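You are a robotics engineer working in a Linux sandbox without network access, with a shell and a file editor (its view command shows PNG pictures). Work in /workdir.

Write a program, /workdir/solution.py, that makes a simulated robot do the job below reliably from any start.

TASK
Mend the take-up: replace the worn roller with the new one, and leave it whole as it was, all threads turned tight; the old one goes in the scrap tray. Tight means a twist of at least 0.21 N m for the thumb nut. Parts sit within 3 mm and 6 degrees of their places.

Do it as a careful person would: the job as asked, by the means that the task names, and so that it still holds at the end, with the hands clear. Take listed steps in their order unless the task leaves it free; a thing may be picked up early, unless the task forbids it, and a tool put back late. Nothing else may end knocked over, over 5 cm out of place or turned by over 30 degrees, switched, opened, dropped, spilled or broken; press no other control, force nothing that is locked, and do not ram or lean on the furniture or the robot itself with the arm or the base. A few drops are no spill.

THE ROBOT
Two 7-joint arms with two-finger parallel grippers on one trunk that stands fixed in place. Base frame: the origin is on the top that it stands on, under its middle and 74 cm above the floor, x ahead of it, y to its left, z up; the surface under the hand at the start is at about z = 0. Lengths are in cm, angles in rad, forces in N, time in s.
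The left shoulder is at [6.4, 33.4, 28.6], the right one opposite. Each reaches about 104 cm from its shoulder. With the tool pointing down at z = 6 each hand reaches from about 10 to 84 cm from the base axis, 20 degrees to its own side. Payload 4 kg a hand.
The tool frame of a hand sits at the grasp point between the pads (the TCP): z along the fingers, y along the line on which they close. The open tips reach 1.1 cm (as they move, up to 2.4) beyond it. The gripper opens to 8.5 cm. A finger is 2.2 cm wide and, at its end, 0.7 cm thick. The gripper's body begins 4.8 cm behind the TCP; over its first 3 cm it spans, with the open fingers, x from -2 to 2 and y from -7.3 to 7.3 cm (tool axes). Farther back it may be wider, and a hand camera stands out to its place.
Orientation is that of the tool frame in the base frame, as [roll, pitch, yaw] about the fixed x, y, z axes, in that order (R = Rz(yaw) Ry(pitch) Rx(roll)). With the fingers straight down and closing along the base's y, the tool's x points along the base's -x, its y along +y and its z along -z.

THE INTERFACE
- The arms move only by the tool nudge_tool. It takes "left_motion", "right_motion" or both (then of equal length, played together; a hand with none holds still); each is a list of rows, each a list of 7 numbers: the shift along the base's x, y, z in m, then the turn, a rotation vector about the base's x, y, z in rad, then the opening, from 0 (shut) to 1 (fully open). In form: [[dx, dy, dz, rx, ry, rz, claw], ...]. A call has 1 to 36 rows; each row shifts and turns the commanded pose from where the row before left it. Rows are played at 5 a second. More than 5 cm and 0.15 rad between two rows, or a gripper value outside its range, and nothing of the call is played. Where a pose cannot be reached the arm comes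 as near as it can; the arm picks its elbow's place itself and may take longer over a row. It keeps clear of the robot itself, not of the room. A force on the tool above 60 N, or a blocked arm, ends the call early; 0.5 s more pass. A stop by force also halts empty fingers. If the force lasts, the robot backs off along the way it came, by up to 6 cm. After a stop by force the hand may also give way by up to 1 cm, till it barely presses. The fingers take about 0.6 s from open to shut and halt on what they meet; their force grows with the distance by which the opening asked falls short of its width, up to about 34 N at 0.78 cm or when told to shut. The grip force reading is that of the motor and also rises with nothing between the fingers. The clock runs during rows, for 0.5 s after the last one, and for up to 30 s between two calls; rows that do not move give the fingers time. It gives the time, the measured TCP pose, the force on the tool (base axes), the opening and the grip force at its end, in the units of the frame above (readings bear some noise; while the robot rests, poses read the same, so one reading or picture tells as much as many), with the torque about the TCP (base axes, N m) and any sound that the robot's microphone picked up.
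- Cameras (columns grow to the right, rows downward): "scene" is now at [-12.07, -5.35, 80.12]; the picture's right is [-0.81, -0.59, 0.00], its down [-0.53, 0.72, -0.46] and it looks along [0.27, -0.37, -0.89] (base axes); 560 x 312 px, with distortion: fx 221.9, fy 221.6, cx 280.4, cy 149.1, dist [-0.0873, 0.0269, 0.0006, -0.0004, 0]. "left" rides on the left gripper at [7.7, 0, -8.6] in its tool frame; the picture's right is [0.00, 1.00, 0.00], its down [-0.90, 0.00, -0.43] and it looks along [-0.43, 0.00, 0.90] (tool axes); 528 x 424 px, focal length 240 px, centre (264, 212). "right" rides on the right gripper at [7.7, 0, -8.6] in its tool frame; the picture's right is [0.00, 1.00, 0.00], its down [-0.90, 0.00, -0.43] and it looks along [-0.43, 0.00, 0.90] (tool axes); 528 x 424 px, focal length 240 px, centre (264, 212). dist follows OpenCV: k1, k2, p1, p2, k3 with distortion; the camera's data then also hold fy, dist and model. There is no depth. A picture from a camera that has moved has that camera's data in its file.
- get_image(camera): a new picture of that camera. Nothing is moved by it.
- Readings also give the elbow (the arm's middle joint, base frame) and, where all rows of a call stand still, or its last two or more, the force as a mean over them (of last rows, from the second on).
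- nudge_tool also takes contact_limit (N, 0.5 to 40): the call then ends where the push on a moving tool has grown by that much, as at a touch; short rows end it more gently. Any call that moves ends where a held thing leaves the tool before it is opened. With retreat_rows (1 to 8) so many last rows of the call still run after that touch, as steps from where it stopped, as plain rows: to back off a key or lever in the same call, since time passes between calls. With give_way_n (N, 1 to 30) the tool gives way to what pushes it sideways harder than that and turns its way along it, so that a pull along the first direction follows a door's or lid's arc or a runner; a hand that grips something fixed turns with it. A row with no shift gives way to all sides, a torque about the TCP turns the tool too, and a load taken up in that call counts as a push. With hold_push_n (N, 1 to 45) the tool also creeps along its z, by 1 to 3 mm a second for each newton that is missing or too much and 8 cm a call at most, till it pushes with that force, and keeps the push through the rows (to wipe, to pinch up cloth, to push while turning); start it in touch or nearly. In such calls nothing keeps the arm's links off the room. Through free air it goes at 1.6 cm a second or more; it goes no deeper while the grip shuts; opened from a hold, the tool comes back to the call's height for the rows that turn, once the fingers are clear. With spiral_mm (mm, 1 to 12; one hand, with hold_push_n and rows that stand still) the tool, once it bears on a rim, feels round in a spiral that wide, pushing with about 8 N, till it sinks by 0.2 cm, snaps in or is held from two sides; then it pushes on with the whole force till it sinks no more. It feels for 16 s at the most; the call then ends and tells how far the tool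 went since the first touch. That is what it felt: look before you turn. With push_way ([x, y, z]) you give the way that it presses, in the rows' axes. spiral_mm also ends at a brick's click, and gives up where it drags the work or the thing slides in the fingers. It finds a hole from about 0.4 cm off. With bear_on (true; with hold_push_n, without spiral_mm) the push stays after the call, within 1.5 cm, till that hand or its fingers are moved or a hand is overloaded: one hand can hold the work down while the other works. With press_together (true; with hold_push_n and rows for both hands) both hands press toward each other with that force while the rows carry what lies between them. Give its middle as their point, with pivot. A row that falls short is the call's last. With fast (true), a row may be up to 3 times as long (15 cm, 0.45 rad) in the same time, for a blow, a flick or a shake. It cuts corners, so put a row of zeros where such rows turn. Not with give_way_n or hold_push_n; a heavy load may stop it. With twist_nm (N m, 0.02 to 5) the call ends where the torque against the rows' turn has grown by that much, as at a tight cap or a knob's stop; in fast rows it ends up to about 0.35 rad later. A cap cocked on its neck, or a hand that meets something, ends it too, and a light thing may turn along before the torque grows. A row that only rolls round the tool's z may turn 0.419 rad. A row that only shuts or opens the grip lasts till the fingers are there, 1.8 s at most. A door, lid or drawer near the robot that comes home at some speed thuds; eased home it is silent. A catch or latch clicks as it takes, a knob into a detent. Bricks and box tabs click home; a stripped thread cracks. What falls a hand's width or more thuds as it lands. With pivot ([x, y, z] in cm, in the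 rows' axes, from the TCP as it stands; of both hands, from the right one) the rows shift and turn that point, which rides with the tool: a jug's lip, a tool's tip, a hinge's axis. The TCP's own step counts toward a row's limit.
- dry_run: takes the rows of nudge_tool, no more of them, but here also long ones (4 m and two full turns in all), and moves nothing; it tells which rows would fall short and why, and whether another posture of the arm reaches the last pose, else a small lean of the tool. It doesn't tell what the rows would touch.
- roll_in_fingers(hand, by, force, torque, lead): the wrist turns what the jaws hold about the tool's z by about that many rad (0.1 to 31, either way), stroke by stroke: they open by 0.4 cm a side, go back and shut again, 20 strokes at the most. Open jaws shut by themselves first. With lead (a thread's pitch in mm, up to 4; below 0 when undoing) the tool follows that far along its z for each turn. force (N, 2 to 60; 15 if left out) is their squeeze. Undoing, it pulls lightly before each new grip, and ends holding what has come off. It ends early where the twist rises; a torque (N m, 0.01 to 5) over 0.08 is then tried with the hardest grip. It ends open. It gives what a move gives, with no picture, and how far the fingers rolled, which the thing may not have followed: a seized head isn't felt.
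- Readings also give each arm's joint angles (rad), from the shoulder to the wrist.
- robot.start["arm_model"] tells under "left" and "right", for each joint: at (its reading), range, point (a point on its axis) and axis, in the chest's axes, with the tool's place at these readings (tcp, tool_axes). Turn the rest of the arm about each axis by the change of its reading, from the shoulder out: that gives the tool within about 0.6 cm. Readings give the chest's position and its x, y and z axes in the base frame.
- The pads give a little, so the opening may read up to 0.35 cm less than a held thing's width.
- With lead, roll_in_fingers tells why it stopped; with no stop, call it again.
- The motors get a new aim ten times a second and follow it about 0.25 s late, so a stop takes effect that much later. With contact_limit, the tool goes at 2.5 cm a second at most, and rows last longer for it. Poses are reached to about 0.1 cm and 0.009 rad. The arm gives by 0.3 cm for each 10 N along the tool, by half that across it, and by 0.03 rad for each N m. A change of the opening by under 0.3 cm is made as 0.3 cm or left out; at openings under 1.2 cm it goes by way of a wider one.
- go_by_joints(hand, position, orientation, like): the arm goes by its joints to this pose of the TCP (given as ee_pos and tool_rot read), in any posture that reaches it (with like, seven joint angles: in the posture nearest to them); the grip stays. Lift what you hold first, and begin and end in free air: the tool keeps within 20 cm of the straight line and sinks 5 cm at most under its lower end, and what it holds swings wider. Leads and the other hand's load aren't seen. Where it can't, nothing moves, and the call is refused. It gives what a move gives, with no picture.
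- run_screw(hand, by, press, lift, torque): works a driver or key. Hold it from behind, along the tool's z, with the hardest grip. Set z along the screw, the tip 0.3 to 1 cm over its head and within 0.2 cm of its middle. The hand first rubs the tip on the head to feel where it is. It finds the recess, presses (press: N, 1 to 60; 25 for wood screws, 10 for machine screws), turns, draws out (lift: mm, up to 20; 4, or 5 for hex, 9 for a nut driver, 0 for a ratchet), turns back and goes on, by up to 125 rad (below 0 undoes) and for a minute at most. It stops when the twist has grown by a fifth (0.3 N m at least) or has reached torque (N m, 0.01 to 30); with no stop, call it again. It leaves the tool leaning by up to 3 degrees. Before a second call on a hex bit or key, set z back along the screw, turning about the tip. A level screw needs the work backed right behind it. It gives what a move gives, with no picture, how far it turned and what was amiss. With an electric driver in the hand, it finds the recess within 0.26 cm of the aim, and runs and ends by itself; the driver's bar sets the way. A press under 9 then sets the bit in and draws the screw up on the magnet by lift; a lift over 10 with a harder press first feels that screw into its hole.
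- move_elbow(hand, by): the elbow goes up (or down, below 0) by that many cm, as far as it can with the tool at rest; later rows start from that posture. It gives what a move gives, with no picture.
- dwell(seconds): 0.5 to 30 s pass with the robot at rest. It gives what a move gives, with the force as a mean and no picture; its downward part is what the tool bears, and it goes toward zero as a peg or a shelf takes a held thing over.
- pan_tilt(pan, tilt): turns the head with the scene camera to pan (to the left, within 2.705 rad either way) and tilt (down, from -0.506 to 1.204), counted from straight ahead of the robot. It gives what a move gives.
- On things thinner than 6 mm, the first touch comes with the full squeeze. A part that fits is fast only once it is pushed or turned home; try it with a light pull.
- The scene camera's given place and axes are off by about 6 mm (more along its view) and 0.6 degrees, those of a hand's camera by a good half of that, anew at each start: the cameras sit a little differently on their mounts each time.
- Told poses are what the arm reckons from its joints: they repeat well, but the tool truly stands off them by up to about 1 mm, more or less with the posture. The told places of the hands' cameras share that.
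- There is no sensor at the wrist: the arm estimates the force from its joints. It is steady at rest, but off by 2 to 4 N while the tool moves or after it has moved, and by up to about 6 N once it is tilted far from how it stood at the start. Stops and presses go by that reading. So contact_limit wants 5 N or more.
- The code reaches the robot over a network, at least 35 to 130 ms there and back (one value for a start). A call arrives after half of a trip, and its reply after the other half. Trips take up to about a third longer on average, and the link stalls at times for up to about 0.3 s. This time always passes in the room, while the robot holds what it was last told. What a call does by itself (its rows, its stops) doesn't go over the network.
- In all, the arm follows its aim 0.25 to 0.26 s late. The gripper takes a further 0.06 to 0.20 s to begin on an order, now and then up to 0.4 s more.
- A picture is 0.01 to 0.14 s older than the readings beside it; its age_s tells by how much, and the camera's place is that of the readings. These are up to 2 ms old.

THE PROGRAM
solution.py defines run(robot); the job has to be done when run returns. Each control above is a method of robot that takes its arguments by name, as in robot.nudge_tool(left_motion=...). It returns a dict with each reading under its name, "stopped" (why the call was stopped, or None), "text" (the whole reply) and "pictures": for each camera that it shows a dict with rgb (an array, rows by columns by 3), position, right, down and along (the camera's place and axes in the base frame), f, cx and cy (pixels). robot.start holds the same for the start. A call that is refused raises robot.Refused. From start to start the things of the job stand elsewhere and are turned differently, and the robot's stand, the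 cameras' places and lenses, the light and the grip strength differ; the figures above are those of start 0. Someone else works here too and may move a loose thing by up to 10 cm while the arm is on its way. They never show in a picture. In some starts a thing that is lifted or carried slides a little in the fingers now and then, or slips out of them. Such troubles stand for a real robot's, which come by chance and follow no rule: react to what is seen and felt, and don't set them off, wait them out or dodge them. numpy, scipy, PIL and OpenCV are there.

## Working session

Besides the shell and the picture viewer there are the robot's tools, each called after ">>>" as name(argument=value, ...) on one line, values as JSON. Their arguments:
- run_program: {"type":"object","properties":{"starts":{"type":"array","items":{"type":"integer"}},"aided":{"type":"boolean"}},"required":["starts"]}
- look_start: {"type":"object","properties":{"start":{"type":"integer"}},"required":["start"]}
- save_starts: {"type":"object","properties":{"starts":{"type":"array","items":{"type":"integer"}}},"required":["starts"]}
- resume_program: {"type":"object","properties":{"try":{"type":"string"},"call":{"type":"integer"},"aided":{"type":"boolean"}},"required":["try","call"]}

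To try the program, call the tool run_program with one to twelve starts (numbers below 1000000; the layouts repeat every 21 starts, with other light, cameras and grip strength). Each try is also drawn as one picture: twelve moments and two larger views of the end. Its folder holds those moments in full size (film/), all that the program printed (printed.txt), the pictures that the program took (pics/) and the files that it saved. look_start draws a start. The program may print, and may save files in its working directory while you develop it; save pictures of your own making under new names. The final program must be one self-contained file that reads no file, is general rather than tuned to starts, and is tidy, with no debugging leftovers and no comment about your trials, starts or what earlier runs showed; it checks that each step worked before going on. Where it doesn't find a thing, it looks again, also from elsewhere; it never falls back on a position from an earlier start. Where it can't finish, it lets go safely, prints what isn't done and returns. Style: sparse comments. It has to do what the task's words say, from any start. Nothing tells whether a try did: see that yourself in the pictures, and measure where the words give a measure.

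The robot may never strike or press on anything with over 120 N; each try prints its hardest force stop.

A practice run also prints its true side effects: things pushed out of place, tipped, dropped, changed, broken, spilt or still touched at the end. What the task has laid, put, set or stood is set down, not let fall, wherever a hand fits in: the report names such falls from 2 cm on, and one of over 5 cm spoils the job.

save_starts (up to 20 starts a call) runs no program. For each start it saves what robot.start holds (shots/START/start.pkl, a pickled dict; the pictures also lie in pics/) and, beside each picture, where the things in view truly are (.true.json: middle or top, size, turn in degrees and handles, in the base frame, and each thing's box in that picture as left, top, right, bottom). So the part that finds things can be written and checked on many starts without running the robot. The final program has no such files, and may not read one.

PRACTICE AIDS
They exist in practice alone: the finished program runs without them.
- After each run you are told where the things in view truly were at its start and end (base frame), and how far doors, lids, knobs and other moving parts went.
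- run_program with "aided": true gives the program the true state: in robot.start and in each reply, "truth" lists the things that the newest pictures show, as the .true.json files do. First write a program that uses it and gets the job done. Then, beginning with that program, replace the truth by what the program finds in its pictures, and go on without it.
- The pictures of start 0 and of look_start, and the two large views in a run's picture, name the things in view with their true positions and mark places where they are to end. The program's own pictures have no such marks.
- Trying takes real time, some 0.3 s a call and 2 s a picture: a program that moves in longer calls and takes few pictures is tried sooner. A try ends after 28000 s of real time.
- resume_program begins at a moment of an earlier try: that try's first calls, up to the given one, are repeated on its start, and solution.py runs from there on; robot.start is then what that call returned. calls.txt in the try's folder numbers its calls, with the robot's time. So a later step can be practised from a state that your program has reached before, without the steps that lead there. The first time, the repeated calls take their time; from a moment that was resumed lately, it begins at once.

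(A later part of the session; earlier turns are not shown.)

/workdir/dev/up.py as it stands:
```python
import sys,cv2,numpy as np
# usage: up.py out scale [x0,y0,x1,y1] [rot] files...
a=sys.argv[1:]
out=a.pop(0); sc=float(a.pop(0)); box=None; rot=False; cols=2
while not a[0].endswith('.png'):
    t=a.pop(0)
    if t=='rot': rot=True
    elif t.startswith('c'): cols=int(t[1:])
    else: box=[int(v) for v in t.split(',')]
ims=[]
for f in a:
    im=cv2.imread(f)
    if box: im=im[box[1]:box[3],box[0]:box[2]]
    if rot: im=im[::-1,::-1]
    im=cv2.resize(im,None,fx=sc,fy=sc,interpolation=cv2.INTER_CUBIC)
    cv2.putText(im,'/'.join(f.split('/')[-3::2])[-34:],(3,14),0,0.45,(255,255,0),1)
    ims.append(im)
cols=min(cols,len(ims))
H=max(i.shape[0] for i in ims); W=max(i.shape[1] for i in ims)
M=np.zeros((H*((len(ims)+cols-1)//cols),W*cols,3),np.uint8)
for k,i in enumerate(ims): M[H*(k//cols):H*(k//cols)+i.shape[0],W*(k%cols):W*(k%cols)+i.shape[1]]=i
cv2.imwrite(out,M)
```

```bash
cd /workdir; d=$(ls -d runs/* | tail -1); head -c 1500 $d/printed.txt; ls $d/pics/*.png | tr '\n' ' '; tail -1 $d/calls.txt;  python3 dev/up.py /tmp/a.png 1 c3 rot $(ls $d/pics/*.png | grep -v scene | head -9)
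```

```text
 291.0 [11.79, -16.74, 9.25] [-3.14, -0.002, -1.087] [0.2, 1.1, 2.7] [-0.16, 0.13, -0.19] 5.92 0.1 | 
 292.7 [11.81, -16.72, 9.25] [-3.14, -0.002, -1.087] [0.0, 1.3, 2.6] [0.11, 1.25, 2.68] [-0.12, 0.02, -0.15] 3.79 33.6 | 
PIC steel held
  T [('steel', [11.7, -16.7, 7.9], -62.0, 0)]
 294.3 [11.79, -16.61, 13.59] [-3.14, 0.0, -1.087] [-0.1, -0.6, -3.8] [-0.04, 0.11, -0.21] 3.79 33.4 | 
PIC steel up
  T [('steel', [11.7, -16.6, 12.2], -62.0, 0)]
 296.2 [11.8, -16.75, 18.07] [3.136, 0.0, -1.096] [0.9, 1.5, -3.8] [-0.22, 0.25, -0.12] 3.79 33.5 | 
PIC steel up
  T [('steel', [11.7, -16.7, 16.7], -63.0, 0)]
 297.6 [26.01, -14.95, 17.91] [-3.14, 0.004, -0.962] [0.5, -0.3, -2.4] [-0.18, 0.35, -0.24] 3.79 33.8 | 
 299.0 [26.01, -14.98, 4.15] [3.14, -0.002, -0.96] [-0.2, 1.0, -2.0] [-0.19, 0.09, 0.1] 3.79 33.5 | 
 301.0 [25.96, -15.03, 3.47] [3.14, -0.002, -0.96] [0.9, 0.5, -1.2] [-0.12, 0.37, -0.07] 3.77 34.0 | stopped in row 7 (left hand): the force on the tool changed by as much as was asked; the commanded pose now lies on the row's line
 302.0 [25.98, -15.04, 3.5] [3.14, -0.004, -0.96] [0.9, 1.1, 2.0] [0.84, 1.05, 1.48] [-0.18, 0.17, -0.05] 6.01 0.0 | 
 303.3 [26.03, -14.93, 11.93] [3.14, 0.002, -0.953] [0.3, 0.6, -0.4] [-0.18, 0.06, -0.26] 6.01 0.1 | 
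PIC steel on table
  T [('steel', [25.9, -15.0, 2.1], -55.0, 0)]
PIC worn
 309.0 [11.79, -16.71, 10.05] [-3.14, 0.002, -1.089] [0.6, 0.9, 0.8] [-0.38, 0.26, 0.09] 6.01 0.1 | 
untilted 313.2 [11.84, -16.7, 4.78] [-3.14, 0.002, -1.098runs/012_start0/pics/133_left.png runs/012_start0/pics/139_left.png runs/012_start0/pics/141_left.png runs/012_start0/pics/143_left.png runs/012_start0/pics/150_left.png runs/012_start0/pics/153_left.png runs/012_start0/pics/156_left.png runs/012_start0/pics/161_left.png runs/012_start0/pics/165_left.png runs/012_start0/pics/170_right.png runs/012_start0/pics/173_right.png runs/012_start0/pics/174_scene.png 137 339.3 s get_image
```

View /tmp/a.png

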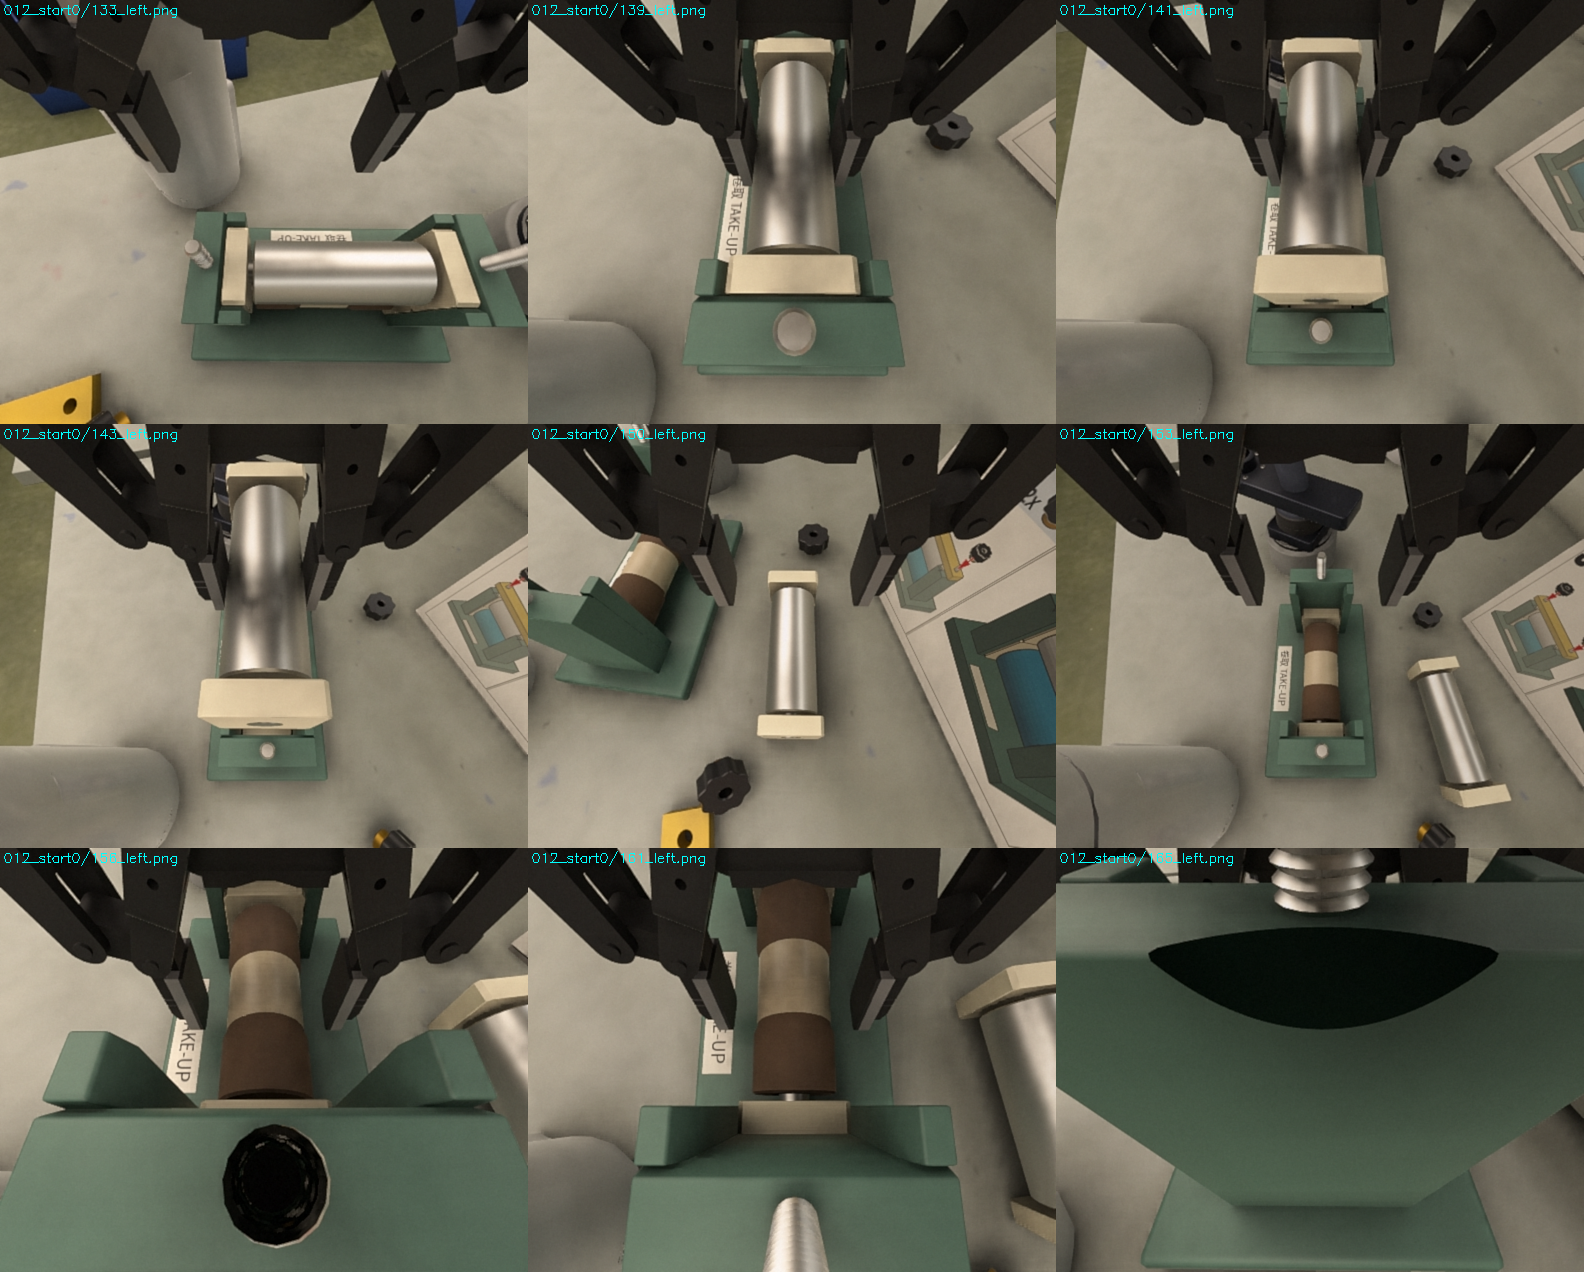

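```bash
cd /workdir; d=runs/012_start0/pics;  python3 dev/up.py /tmp/a.png 1.5 c2 rot $d/170_right.png $d/173_right.png; cat $d/170_right.json
```

```text
{"position": [27.95, -53.47, 29.63], "right": [-1.0, -0.0034, -0.0011], "down": [-0.0019, 0.2561, 0.9666], "along": [-0.003, 0.9666, -0.2561], "f": 239.6, "cx": 264.0, "cy": 212.0, "age_s": 0.024}
```

View /tmp/a.png

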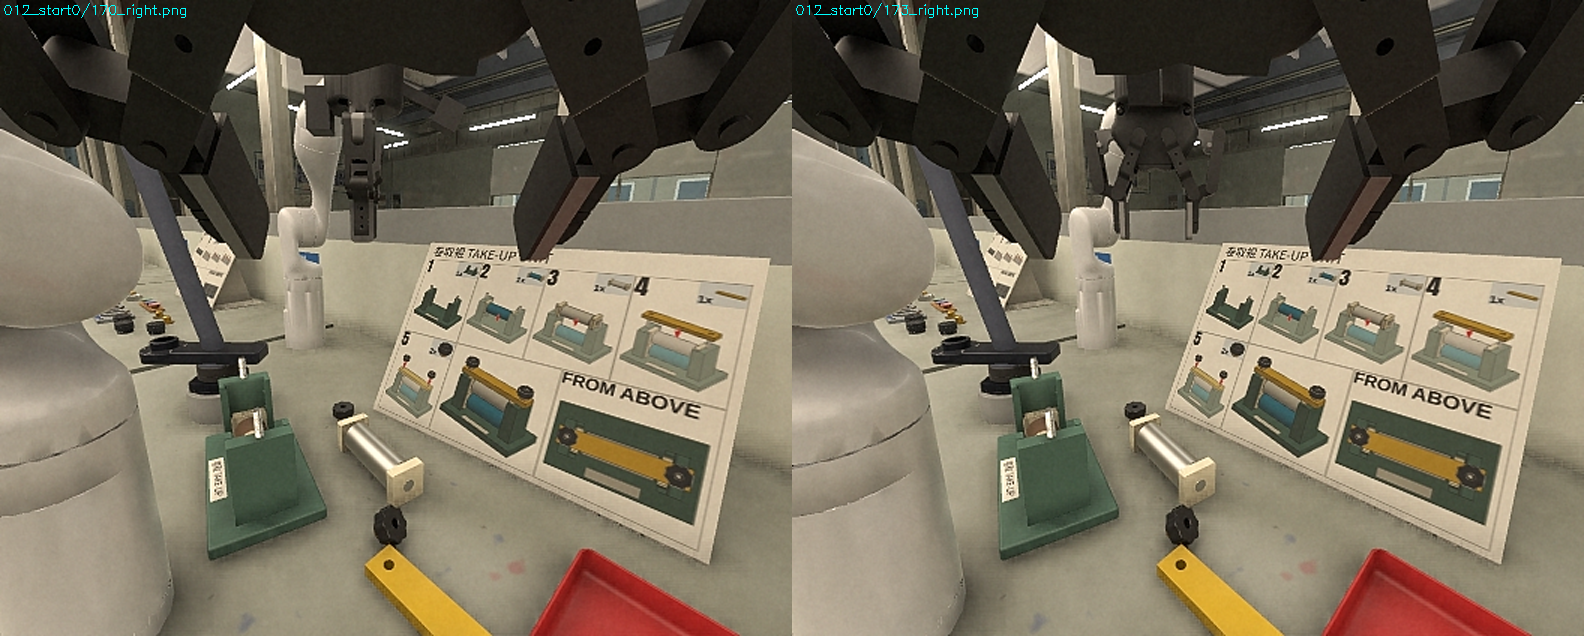

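```bash
cd /workdir; cat > dev/meas.py <<'EOF'
import json,numpy as np
def cam(f):
    d=json.load(open(f)); return np.array(d['position']),np.array([d['right'],d['down'],d['along']]).T,d['f']
p,R,f=cam('runs/012_start0/pics/170_right.json')
def bp(X,Y,y,off=0):
    u=528-(X-off)/1.5; v=424-Y/1.5
    d=R@np.array([(u-264)/f,(v-212)/f,1]); t=(y-p[1])/d[1]; return (p+t*d-[24.99,-15.05,29.91]).round(1)
for n,q,y in [('tip',(362,241),-18.7),('cam',(440,94),-16),('cam',(466,106),-16),('cam',(453,129),-16),('cam',(429,117),-16),('plate',(305,86),-17),('plate',(308,136),-17),('plate',(334,136),-15),('body',(402,108),-15),('body',(328,108),-15)]: print(n,bp(*q,y))
for n,q in [('tipL',(1120,238)),('tipR',(1193,238)),('kL',(1097,190)),('kR',(1219,190)),('k2L',(1094,135)),('k2R',(1221,135)),('b',(1118,90)),('b',(1194,90))]: print(n,bp(*q,-15.5,792))
p0=np.array([24.99,-15.05,29.91])
for n,q,y in [('base',(188,415),0),('base',(222,395),0),('plate',(140,355),0),('plate',(268,345),-2),('plate',(268,362),-2),('pole',(195,335),0),('pole',(222,335),0),('pole',(130,165),0),('pole',(158,165),0)]: print(n,bp(*q,y)+p0)
EOF
python3 dev/meas.py; d=runs/011_start0/pics; python3 dev/up.py /tmp/a.png 5 c2 rot 20,90,200,240 $d/131_left.png runs/012_start0/pics/139_left.png; python3 dev/up.py /tmp/b.png 8 rot 400,40,500,110 $d/129_left.png;  python3 - <<'EOF'
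import cv2
a=cv2.imread('/workdir/runs/011_start0/pics/131_left.png')[::-1,::-1]; b=cv2.imread('/workdir/runs/012_start0/pics/139_left.png')[::-1,::-1]
c=cv2.imread('/workdir/runs/011_start0/pics/129_left.png')[::-1,::-1]; d=cv2.imread('/workdir/runs/012_start0/pics/153_left.png')[::-1,::-1]
import numpy as np
z=lambda im,x,y,w,h:cv2.resize(im[y:y+h,x:x+w],(720,600),interpolation=cv2.INTER_CUBIC)
cv2.imwrite('/tmp/a.png',np.vstack([np.hstack([z(a,160,200,168,140),z(b,140,220,216,180)]),np.hstack([z(c,50,340,96,80),z(d,195,120,144,120)])]))
EOF
```

```text
tip [-0.4 -3.7 -2. ]
cam [ 6.9 -0.9 11.2]
cam [ 9.3 -0.9 10.3]
cam [ 8.2 -0.9  8.3]
cam [ 5.9 -0.9  9.3]
plate [-5.3 -1.9 11.6]
plate [-5.3 -1.9  7.5]
plate [-3.2  0.1  7.9]
body [ 3.4  0.1 10.4]
body [-3.7  0.1 10.4]
tipL [-4.2 -0.4 -1.8]
tipR [ 3.3 -0.4 -1.8]
kL [-6.3 -0.4  2.9]
kR [ 5.9 -0.4  2.9]
k2L [-6.2 -0.5  7.9]
k2R [ 6.  -0.4  7.9]
b [-3.7 -0.4 11.7]
b [ 3.4 -0.4 11.7]
base [-6.71 -0.05 -1.29]
base [-0.61 -0.05  2.41]
plate [-12.81  -0.05   9.31]
plate [ 8.39 -2.05 11.71]
plate [ 8.19 -2.05  9.01]
pole [-3.61 -0.05 12.61]
pole [ 0.59 -0.05 12.71]
pole [-9.11 -0.05 37.31]
pole [-5.21 -0.05 37.31]
```

View /tmp/a.png

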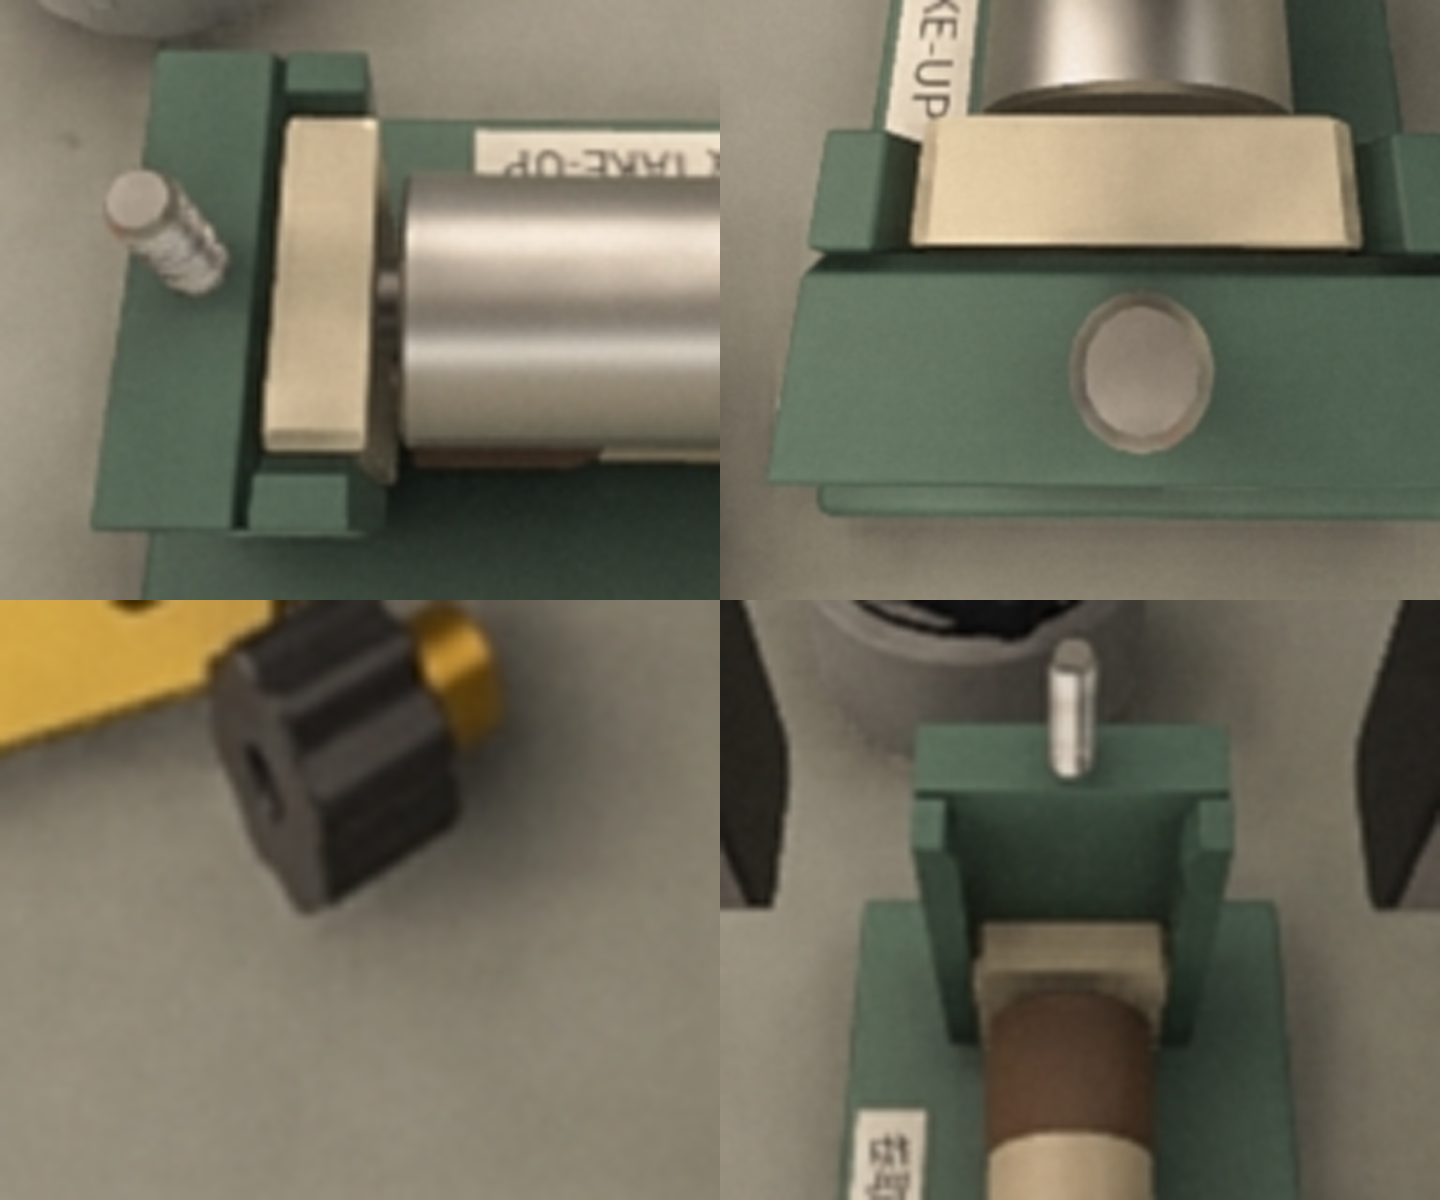

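```bash
cd /workdir; mkdir -p src; python3 - <<'EOF'
import pickle
for s in range(21):
    d=pickle.load(open(f'shots/{s}/start.pkl','rb'))
    print(s,[(p['f'],p['cx'],p['cy'],p['rgb'].shape[:2],'dist' in p) for c,p in d['pictures'].items()])
EOF
cat > src/a_geometry.py <<'EOF'
"""Mend the take-up: swap its worn roller for the new one. Lengths are in cm."""
import itertools

import cv2
import numpy as np
from scipy.ndimage import map_coordinates
from scipy.spatial import ConvexHull
from scipy.spatial.transform import Rotation

UP = np.array([0.0, 0.0, 1.0])


class Trouble(Exception):
    """A step did not work out."""


# ---------------------------------------------------------------- poses and solids

def pose(at=(0, 0, 0), turn=(0, 0, 0)):
    T = np.eye(4)
    T[:3, :3] = Rotation.from_rotvec(np.array(turn, float)).as_matrix()
    T[:3, 3] = at
    return T


def flat(x, y, z=0.0, yaw=0.0):
    return pose((x, y, z), (0, 0, yaw))


def inv(T):
    return np.linalg.inv(T)


def carry(T, points):
    return points @ T[:3, :3].T + T[:3, 3]


def heading(T):
    return np.arctan2(T[1, 0], T[0, 0])


def rotvec(R):
    return Rotation.from_matrix(R[..., :3, :3]).as_rotvec()


def wrap(angle, period=2 * np.pi):
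    return (angle + period / 2) % period - period / 2


def unit(v):
    return v / np.maximum(np.linalg.norm(v, axis=-1, keepdims=True), 1e-9)


def gap(A, B):
    return np.linalg.norm(A[:3, 3] - B[:3, 3])


def raised(T, by):
    return pose(UP * by) @ T


class Solid:
    """A convex piece: its corners, face planes and edges."""

    def __init__(self, corners, colour=None, drawn=True):
        self.corners, self.colour = np.array(corners, float), colour
        hull = ConvexHull(self.corners)
        self.planes = np.unique(hull.equations.round(5) + 0.0, axis=0)
        self.edges = []
        for i, j in itertools.product(range(len(hull.simplices) if drawn else 0), range(3)):
            k = hull.neighbors[i, j]
            n, m = hull.equations[i, :3], hull.equations[k, :3]
            if i < k and n @ m < 0.9999:
                a, b = self.corners[np.delete(hull.simplices[i], j)]
                self.edges.append((a, b, n, m))


def corners(x, y, z):
    return np.array(list(itertools.product(x, y, z)), float)


def box(x, y, z, colour=None, drawn=True):
    return Solid(corners(x, y, z), colour, drawn)


def ring(radius, count=24):
    a = np.arange(count) * 2 * np.pi / count
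    return np.stack([np.cos(a), np.sin(a)], 1) * np.reshape(radius, (-1, 1))


def rod(axis, span, radius, colour=None, at=(0, 0, 0), drawn=True, sides=24):
    ends = [np.insert(ring(radius, sides), axis, s, axis=1) for s in span]
    return Solid(np.vstack(ends) + at, colour, drawn)


def loop(points, normal):
    """Edges of a closed outline that is drawn on a face."""
    return [(a, b, np.array(normal, float), None) for a, b in zip(points, np.roll(points, -1, 0))]


def circle(x, y, z, radius, side=1):
    return loop(np.insert(ring(radius, 16), 2, 0, axis=1) + (x, y, z), UP * side)


class Shape:
    """Solids, with points along their edges for matching to pictures."""

    def __init__(self, solids, outlines=(), spacing=0.25):
        self.solids = solids
        rows = []
        for a, b, n, m in [e for s in solids for e in s.edges] + list(outlines):
            count = int(np.ceil(np.linalg.norm(b - a) / spacing))
            crease = m is None or n @ m < 0.8
            for t in (np.arange(count) + 0.5) / count:
                rows.append(np.r_[a + t * (b - a), unit(b - a), n, n if m is None else m, crease])
        self.rows = np.array(rows).reshape(-1, 13)

    def edges_from(self, eye):
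        """Points and directions of the edges that face an eye at this place."""
        r = self.rows
        sight = unit(eye - r[:, :3])
        a, b = (sight * r[:, 6:9]).sum(1) > 0, (sight * r[:, 9:12]).sum(1) > 0
        keep = np.where(r[:, 12] > 0, a | b, a != b)
        return r[keep, :3], r[keep, 3:6]

    def depth(self, eye, points, shrink=0.0):
        """Where the sight lines to the points first meet each solid (1 is at the point)."""
        first = np.full((len(self.solids), len(points)), np.inf)
        for row, s in zip(first, self.solids):
            start = s.planes[:, :3] @ eye + s.planes[:, 3] + shrink
            slope = (points - eye) @ s.planes[:, :3].T
            t = -start / np.where(np.abs(slope) < 1e-9, 1e-9, slope)
            enter = np.where(slope < 0, t, 0).max(1)
            hit = enter < np.where(slope >= 0, t, np.inf).min(1)
            row[hit] = enter[hit]
        return first

    def distance(self, points):
        return np.min([(points @ s.planes[:, :3].T + s.planes[:, 3]).max(-1) for s in self.solids], 0)
EOF
cat > dev/shapes_par.py <<'EOF'
PAR=dict(bx=10,by=5.5,bz=1.2,pi=6.7,po=8.7,py=3.0,pz=10.0,ch=0.3,li=5.4,lo=6.65,ly=2.2,lyt=2.4,lz=9.6,sr=0.4,su=7.5,
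         ki=5.35,ko=6.55,kh=2.1,kc=0.15,rr=1.9,ru=5.0,wu=1.6,wr=1.8,hr=0.55,nz=-0.4,nr=1.5,na=0.1,nb=0.42,cr=0.8,barx=9,bary=1.5,barz=0.6,ntop=1.1)
def shapes(p):
    g=type('g',(),p)
    S=[box((-g.bx,g.bx),(-g.by,g.by),(0,g.bz),'green')]
    for s in (-1,1):
        S.append(Solid(np.vstack([corners((s*g.pi,s*g.po),(-g.py,g.py),(g.bz,g.pz-1)),corners((s*(g.pi+g.ch),s*g.po),(-g.py,g.py),(g.pz,))]),'green'))
        S.append(rod(2,(g.pz,12.85),g.sr,'steel',(s*g.su,0,0)))
        for t in (-1,1):
            S.append(Solid(np.vstack([corners((s*g.li,s*g.lo),(t*g.ly,t*g.py),(g.bz,g.lz-1)),corners((s*g.li,s*g.lo),(t*g.lyt,t*g.py),(g.lz,))]),'green'))
    def roller(col,worn=False):
        h,c=g.kh,g.kh-g.kc
        R=[Solid(np.vstack([corners((s*g.ki,s*g.ko),(-h,h),(-c,c)),corners((s*g.ki,s*g.ko),(-c,c),(-h,h))]),'cream') for s in(-1,1)]
        if worn: R+=[rod(0,(s*g.wu,s*g.ru),g.rr,'brown') for s in(-1,1)]+[rod(0,(-g.wu,g.wu),g.wr,'cream')]
        else: R+=[rod(0,(-g.ru,g.ru),g.rr,col)]
        return Shape(R)
    bar=Shape([box((-g.barx,g.barx),(-g.bary,g.bary),(-g.barz,g.barz),'yellow')],[e for s in(-1,1) for t in(-1,1) for e in circle(s*7.5,0,t*g.barz,g.hr,t)])
    a=np.arange(48)*2*np.pi/48
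    lob=np.insert(ring(g.nr+g.na*np.cos(8*a),48),2,g.ntop,axis=1)
    nut=Shape([rod(2,(g.nz,g.ntop),1.4,'dark',drawn=False),rod(2,(-1.1,g.nz),g.cr,'yellow')],loop(lob,UP)+circle(0,0,g.ntop,g.nb))
    return dict(frame=Shape(S),steel=roller('steel'),worn=roller('brown',True),new=roller('blue'),bar=bar,nut=nut)
EOF
```

```text
0 [(221.9, 280.4, 149.1, (312, 560), True), (239.6, 264.0, 212.0, (424, 528), False), (239.6, 264.0, 212.0, (424, 528), False)]
1 [(254.3, 280.4, 149.1, (312, 560), True), (239.6, 264.0, 212.0, (424, 528), False), (239.6, 264.0, 212.0, (424, 528), False)]
2 [(290.5, 280.4, 149.1, (312, 560), True), (239.6, 264.0, 212.0, (424, 528), False), (239.6, 264.0, 212.0, (424, 528), False)]
3 [(249.1, 280.4, 149.1, (312, 560), True), (239.6, 264.0, 212.0, (424, 528), False), (239.6, 264.0, 212.0, (424, 528), False)]
4 [(226.7, 280.4, 149.1, (312, 560), True), (239.6, 264.0, 212.0, (424, 528), False), (239.6, 264.0, 212.0, (424, 528), False)]
5 [(228.7, 280.4, 149.1, (312, 560), True), (239.6, 264.0, 212.0, (424, 528), False), (239.6, 264.0, 212.0, (424, 528), False)]
6 [(283.2, 280.4, 149.1, (312, 560), True), (239.6, 264.0, 212.0, (424, 528), False), (239.6, 264.0, 212.0, (424, 528), False)]
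7 [(219.7, 280.4, 149.1, (312, 560), True), (239.6, 264.0, 212.0, (424, 528), False), (239.6, 264.0, 212.0, (424, 528), False)]
8 [(269.4, 280.4, 149.1, (312, 560), True), (239.6, 264.0, 212.0, (424, 528), False), (239.6, 264.0, 212.0, (424, 528), False)]
9 [(218.8, 280.4, 149.1, (312, 560), True), (239.6, 264.0, 212.0, (424, 528), False), (239.6, 264.0, 212.0, (424, 528), False)]
10 [(241.5, 280.4, 149.1, (312, 560), True), (239.6, 264.0, 212.0, (424, 528), False), (239.6, 264.0, 212.0, (424, 528), False)]
11 [(249.4, 280.4, 149.1, (312, 560), True), (239.6, 264.0, 212.0, (424, 528), False), (239.6, 264.0, 212.0, (424, 528), False)]
12 [(267.0, 280.4, 149.1, (312, 560), True), (239.6, 264.0, 212.0, (424, 528), False), (239.6, 264.0, 212.0, (424, 528), False)]
13 [(269.0, 280.4, 149.1, (312, 560), True), (239.6, 264.0, 212.0, (424, 528), False), (239.6, 264.0, 212.0, (424, 528), False)]
14 [(227.2, 280.4, 149.1, (312, 560), True), (239.6, 264.0, 212.0, (424, 528), False), (239.6, 264.0, 212.0, (424, 528), False)]
15 [(234.8, 280.4, 149.1, (312, 560), True), (239.6, 264.0, 212.0, (424, 528), False), (239.6, 264.0, 212.0, (424, 528), False)]
16 [(259.0, 280.4, 149.1, (312, 560), True), (239.6, 264.0, 212.0, (424, 528), False), (239.6, 264.0, 212.0, (424, 528), False)]
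17 [(234.0, 280.4, 149.1, (312, 560), True), (239.6, 264.0, 212.0, (424, 528), False), (239.6, 264.0, 212.0, (424, 528), False)]
18 [(259.5, 280.4, 149.1, (312, 560), True), (239.6, 264.0, 212.0, (424, 528), False), (239.6, 264.0, 212.0, (424, 528), False)]
19 [(236.5, 280.4, 149.1, (312, 560), True), (239.6, 264.0, 212.0, (424, 528), False), (239.6, 264.0, 212.0, (424, 528), False)]
20 [(249.7, 280.4, 149.1, (312, 560), True), (239.6, 264.0, 212.0, (424, 528), False), (239.6, 264.0, 212.0, (424, 528), False)]
```

```bash
cd /workdir; cat > dev/vis0.py <<'EOF'
exec(open('/workdir/src/a_geometry.py').read())
import functools, json
def tip_reach(width):
    return 1.1 + 5.3 * (np.sqrt(1 - (width / 11.43 - 0.085) ** 2) - 0.752)

@functools.lru_cache(None)
def gripper(width):
    w, tip = width / 2, tip_reach(width)
    solids = [Solid(np.vstack([corners((-1.6, 1.6), (-3.3, 3.3), (-5.2,)), np.insert(ring(3.9, 12), 2, -8.0, axis=1)]), drawn=False)]
    for s in (-1, 1):
        solids.append(box((-1.15, 1.15), (s * w, s * (w + 1.3)), (tip - 3.9, tip), drawn=False))
        side = [(w + 0.1, tip - 3.9), (w + 1.3, tip - 3.0), (w + 3.2, tip - 4.3), (6.3, -8), (0.6, -8)]
        solids.append(Solid([(x, s * y, z) for x in (-1.95, 1.95) for y, z in side], drawn=False))
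    return Shape(solids)

MOUNT=np.eye(4); MOUNT[:3,:3]=np.array([[0,1,0],[-0.9026,0,-0.4305],[-0.4305,0,0.9026]]).T; MOUNT[:3,3]=[7.7,0,-8.6]

class Shot:
    def __init__(s,rgb,d,width):
        s.rgb=rgb; s.f=d['f']; s.c=np.array([d['cx'],d['cy']])-0.5
        s.told=np.eye(4); s.told[:3,:3]=Rotation.from_matrix(np.array([d['right'],d['down'],d['along']]).T).as_matrix(); s.told[:3,3]=d['position']
        s.tool=s.told@inv(MOUNT); s.width=width; s.fix=np.eye(4)
        s.img=cv2.GaussianBlur(np.sqrt(rgb.astype(np.float32)/255+0.02),(0,0),0.7)
    @property
    def cam(s): return s.told@s.fix
    def project(s,X):
        c=carry(inv(s.cam),X); return c[:,:2]/np.maximum(c[:,2:],0.5)*s.f+s.c, c
    def edges(s,shape,T,others):
        eye=s.cam[:3,3]
        P,D=shape.edges_from(carry(inv(T),eye)); P=carry(T,P); D=D@T[:3,:3].T
        uv,c=s.project(P); H,W=s.rgb.shape[:2]
        ok=(c[:,2]>2)&(uv>4).all(1)&(uv<[W-5,H-5]).all(1)
        P,D=P[ok],D[ok]; ok=np.ones(len(P),bool)
        for sh,To,shrink in [(shape,T,0.03)]+[(a,b,-0.03) for a,b in others]+[(gripper(round(s.width,1)),s.tool,-0.08)]:
            Ti=inv(To); d=sh.depth(carry(Ti,eye),carry(Ti,P),shrink).min(0)
            ok&=d>1-(0.12/np.linalg.norm(P-eye,axis=1) if shrink>0 else 0.25/np.linalg.norm(P-eye,axis=1))
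        P,D=P[ok],D[ok]; uv,c=s.project(P); t=s.project(P+0.01*D)[0]-uv
        ok=np.linalg.norm(t,axis=1)>0.0025*s.f/c[:,2]
        t=unit(t[ok]); return P[ok],uv[ok],np.stack([-t[:,1],t[:,0]],1)
    def search(s,uv,n,reach):
        k=np.arange(-reach-1,reach+1.01,0.5); t=np.stack([n[:,1],-n[:,0]],1)
        prof=0
        for a in (-1,0,1):
            q=(uv[:,None]+k[None,:,None]*n[:,None]+a*t[:,None]).astype(np.float32)
            prof=prof+cv2.remap(s.img,q[...,0],q[...,1],cv2.INTER_CUBIC,borderMode=cv2.BORDER_REPLICATE)/3
        g=np.linalg.norm(prof[:,2:]-prof[:,:-2],axis=2); k=k[1:-1]
        l,m,r=g[:,:-2],g[:,1:-1],g[:,2:]; k=k[1:-1]
        sc=np.where((m>=l)&(m>r),np.minimum(m,0.12)*np.exp(-0.5*(k/(0.6*reach))**2),0)
        i=sc.argmax(1); j=np.arange(len(i))
        off=k[i]+0.25*(l-r)[j,i]/np.minimum((l-2*m+r)[j,i],-1e-6)
        return off,np.where(sc[j,i]>0,m[j,i],0)

def load(path,width):
    return Shot(cv2.imread(path)[...,::-1].copy(),json.load(open(path[:-3]+'json')),width)
def overlay(shot,items,sc=3,grip=True):
    im=cv2.resize(shot.rgb[...,::-1].copy(),None,fx=sc,fy=sc,interpolation=cv2.INTER_CUBIC)
    for k,(sh,T) in enumerate(items):
        P,uv,n=shot.edges(sh,T,items[:k]+items[k+1:])
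        for q in uv: cv2.circle(im,tuple(np.round(((q+0.5)*sc-0.5)*16).astype(int)),14,[(0,0,255),(255,0,0),(255,0,255),(0,255,255),(255,255,0),(255,255,0)][k%6],-1,cv2.LINE_AA,4)
    if grip:
        for so in gripper(round(shot.width,1)).solids:
            uv=shot.project(carry(shot.tool,so.corners))[0]
            cv2.polylines(im,[cv2.convexHull(((uv+0.5)*sc).astype(np.int32))],True,(0,255,0),1)
    return im
EOF
cat > dev/ba.py <<'EOF'
exec(open('/workdir/dev/vis0.py').read()); exec(open('/workdir/dev/shapes_par.py').read())
import sys
A='runs/007_start0/pics/';B='runs/011_start0/pics/';C='runs/012_start0/pics/'
# (file,width,frame id,parts)
L=[(A+'004_left.png',8.5,'F0','swbAB'),(A+'006_left.png',8.5,'F0','swbAB'),(A+'010_left.png',8.5,'F0','swbAB'),(A+'012_left.png',4.7,'F0','swbAB'),
   (B+'073_left.png',4.7,'F1','swbB'),(B+'107_left.png',8.5,'F2','swb'),(B+'110_left.png',8.5,'F2','swb'),(B+'112_left.png',4.7,'F2','swb'),
   (B+'127_left.png',8.5,'F3','sw'),(B+'129_left.png',8.5,'F3','sw'),(B+'131_left.png',8.5,'F3','sw'),(C+'153_left.png',6,'F3','w'),(C+'150_left.png',6,'F3','w')]
shots=[load(f,w) for f,w,_,_ in L]
HOME=dict(s=('steel',flat(0,0,7.9)),w=('worn',flat(0,0,3.7)),b=('bar',flat(0,0,10.7)),A=('nut',flat(7.5,0,12.4)),B=('nut',flat(-7.5,0,12.4)))
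x=dict(PAR)
for k in range(6): x['c%d'%k]=0
for F in ['F0','F1','F2','F3']: x[F+'x']=11.76;x[F+'y']=-16.65;x[F+'a']=np.radians(-62.2)
for k in 'swb':
    for a in 'xyz': x['o'+k+a]=0
x['f']=239.6
@functools.lru_cache(200)
def shp(t): return shapes(dict(t))
def scene(x,i):
    sh=shp(tuple((k,x[k]) for k in PAR)); _,_,F,parts=L[i]; T=flat(x[F+'x'],x[F+'y'],0,x[F+'a'])
    shots[i].fix=pose([x['c0'],x['c1'],x['c2']],[x['c3'],x['c4'],x['c5']]); shots[i].f=x['f']
    return [(sh['frame'],T)]+[(sh[HOME[k][0]],T@HOME[k][1]@pose([x.get('o'+k+a,0) for a in 'xyz'])) for k in parts]
def run(free,reach):
    from scipy.spatial import cKDTree
    data=[]
    for i,s in enumerate(shots):
        it=scene(x,i)
        for k,(sh,T) in enumerate(it):
            P,uv,n=s.edges(sh,T,it[:k]+it[k+1:])
            if not len(P): continue
            off,g=s.search(uv,n,reach); data.append((i,k,carry(inv(T),P),uv,n,off,np.clip(g/0.06,0,1)))
    def res(y):
        out=[]
        for i,k,Pl,uv,n,off,w in data:
            sh,T=scene(y,i)[k]; sh0=scene(x,i)[k][0]; scene(y,i)
            if sh is not sh0:
                # move each sample with its edge
                key=(id(sh),id(sh0))
                if key not in cache:
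                    d,j=cKDTree(sh.rows[:,:6]).query(sh0.rows[:,:6]); v=sh.rows[j,:3]-sh0.rows[:,:3]; t=sh0.rows[:,3:6]
                    d,j=cKDTree(sh.rows[:,:3]).query(sh0.rows[:,:3],k=3)
                    best=np.abs(np.einsum('nkc,nc->nk',sh.rows[j,3:6],t)).round(3).argmax(1); j=j[np.arange(len(j)),best]
                    v=sh.rows[j,:3]-sh0.rows[:,:3]; v-=t*(v*t).sum(1,keepdims=True); v[np.linalg.norm(v,axis=1)>0.004]=0
                    cache[key]=(cKDTree(sh0.rows[:,:3]),v)
                tr,v=cache[key]; Pl=Pl+v[tr.query(Pl)[1]]
            out.append(((shots[i].project(carry(T,Pl))[0]-uv)*n).sum(1)-off)
        return np.concatenate(out)
    cache={}
    r=res(x); w=np.concatenate([d[6] for d in data])/(1+(r/(0.3*reach))**2)**2
    J=np.stack([(res({**x,k:x[k]-1e-3})-r)/-1e-3 for k in free],1)
    d=np.linalg.solve(J.T@(J*w[:,None])+np.eye(len(free))*np.array([1 if k=='f' else 100 for k in free]),-J.T@(w*r))
    for k,v in zip(free,d): x[k]+=v
    print(len(r),np.sqrt((w*r*r).sum()/w.sum()),w.mean())
ext=[k for k in x if k[0] in 'cF' and k not in PAR]
for reach in [8,6,5,4,3,3]: run(ext,reach)
geo=[k for k in x if k not in ('bx','su','barx','f','ntop','barz')]
for reach in [4,3,3,2,2,2,2]: run(geo,reach)
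print({k:round(float(v),3) for k,v in x.items()})
for n,ids in [('a',[2,9]),('b',[10,11])]:
    cv2.imwrite(f'/tmp/{n}.png',np.vstack([overlay(shots[i],scene(x,i),4)[200:1100] for i in ids]))
EOF
time python3 dev/ba.py
```

```text
13651 1.4900169867062343 0.3758873264825637
13646 1.102633654429455 0.3645842020647146
13637 0.9006173229374734 0.3621437450734795
13639 0.7338463579694479 0.3388803039576324
13558 0.5897896503096286 0.28878308863658253
13550 0.5845955900444307 0.2947022087487125
13544 0.7145313748898027 0.3585918430304513
13495 0.522034574620806 0.36203939055256174
13462 0.4863066652522856 0.4082263334525444
13563 0.34515109008178196 0.3596593811391195
13552 0.3309766420550849 0.3865392928746109
13432 0.31895022957240404 0.409376958205435
13271 0.30711861824082126 0.42979303146840747
{'bx': 10.0, 'by': 5.462, 'bz': 1.54, 'pi': 6.577, 'po': 8.415, 'py': 2.984, 'pz': 10.105, 'ch': 0.234, 'li': 5.526, 'lo': 6.599, 'ly': 2.112, 'lyt': 2.412, 'lz': 9.818, 'sr': 0.36, 'su': 7.5, 'ki': 5.323, 'ko': 6.559, 'kh': 2.129, 'kc': 0.208, 'rr': 1.911, 'ru': 4.956, 'wu': 1.731, 'wr': 1.801, 'hr': 0.503, 'nz': -0.4, 'nr': 1.573, 'na': -0.091, 'nb': 0.401, 'cr': 0.825, 'barx': 9.0, 'bary': 1.485, 'barz': 0.6, 'ntop': 1.1, 'c0': 0.01, 'c1': 0.069, 'c2': 0.299, 'c3': -0.0, 'c4': 0.004, 'c5': -0.001, 'F0x': 11.815, 'F0y': -16.583, 'F0a': -1.089, 'F1x': 11.72, 'F1y': -16.648, 'F1a': -1.107, 'F2x': 11.842, 'F2y': -16.601, 'F2a': -1.09, 'F3x': 11.838, 'F3y': -16.604, 'F3a': -1.09, 'osx': 0.01, 'osy': 0.013, 'osz': 0.009, 'owx': 0.012, 'owy': 0.015, 'owz': -0.017, 'obx': -0.008, 'oby': 0.034, 'obz': 0.04, 'f': 239.6}
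real	0m38.185s
user	0m38.720s
sys	0m0.707s
```

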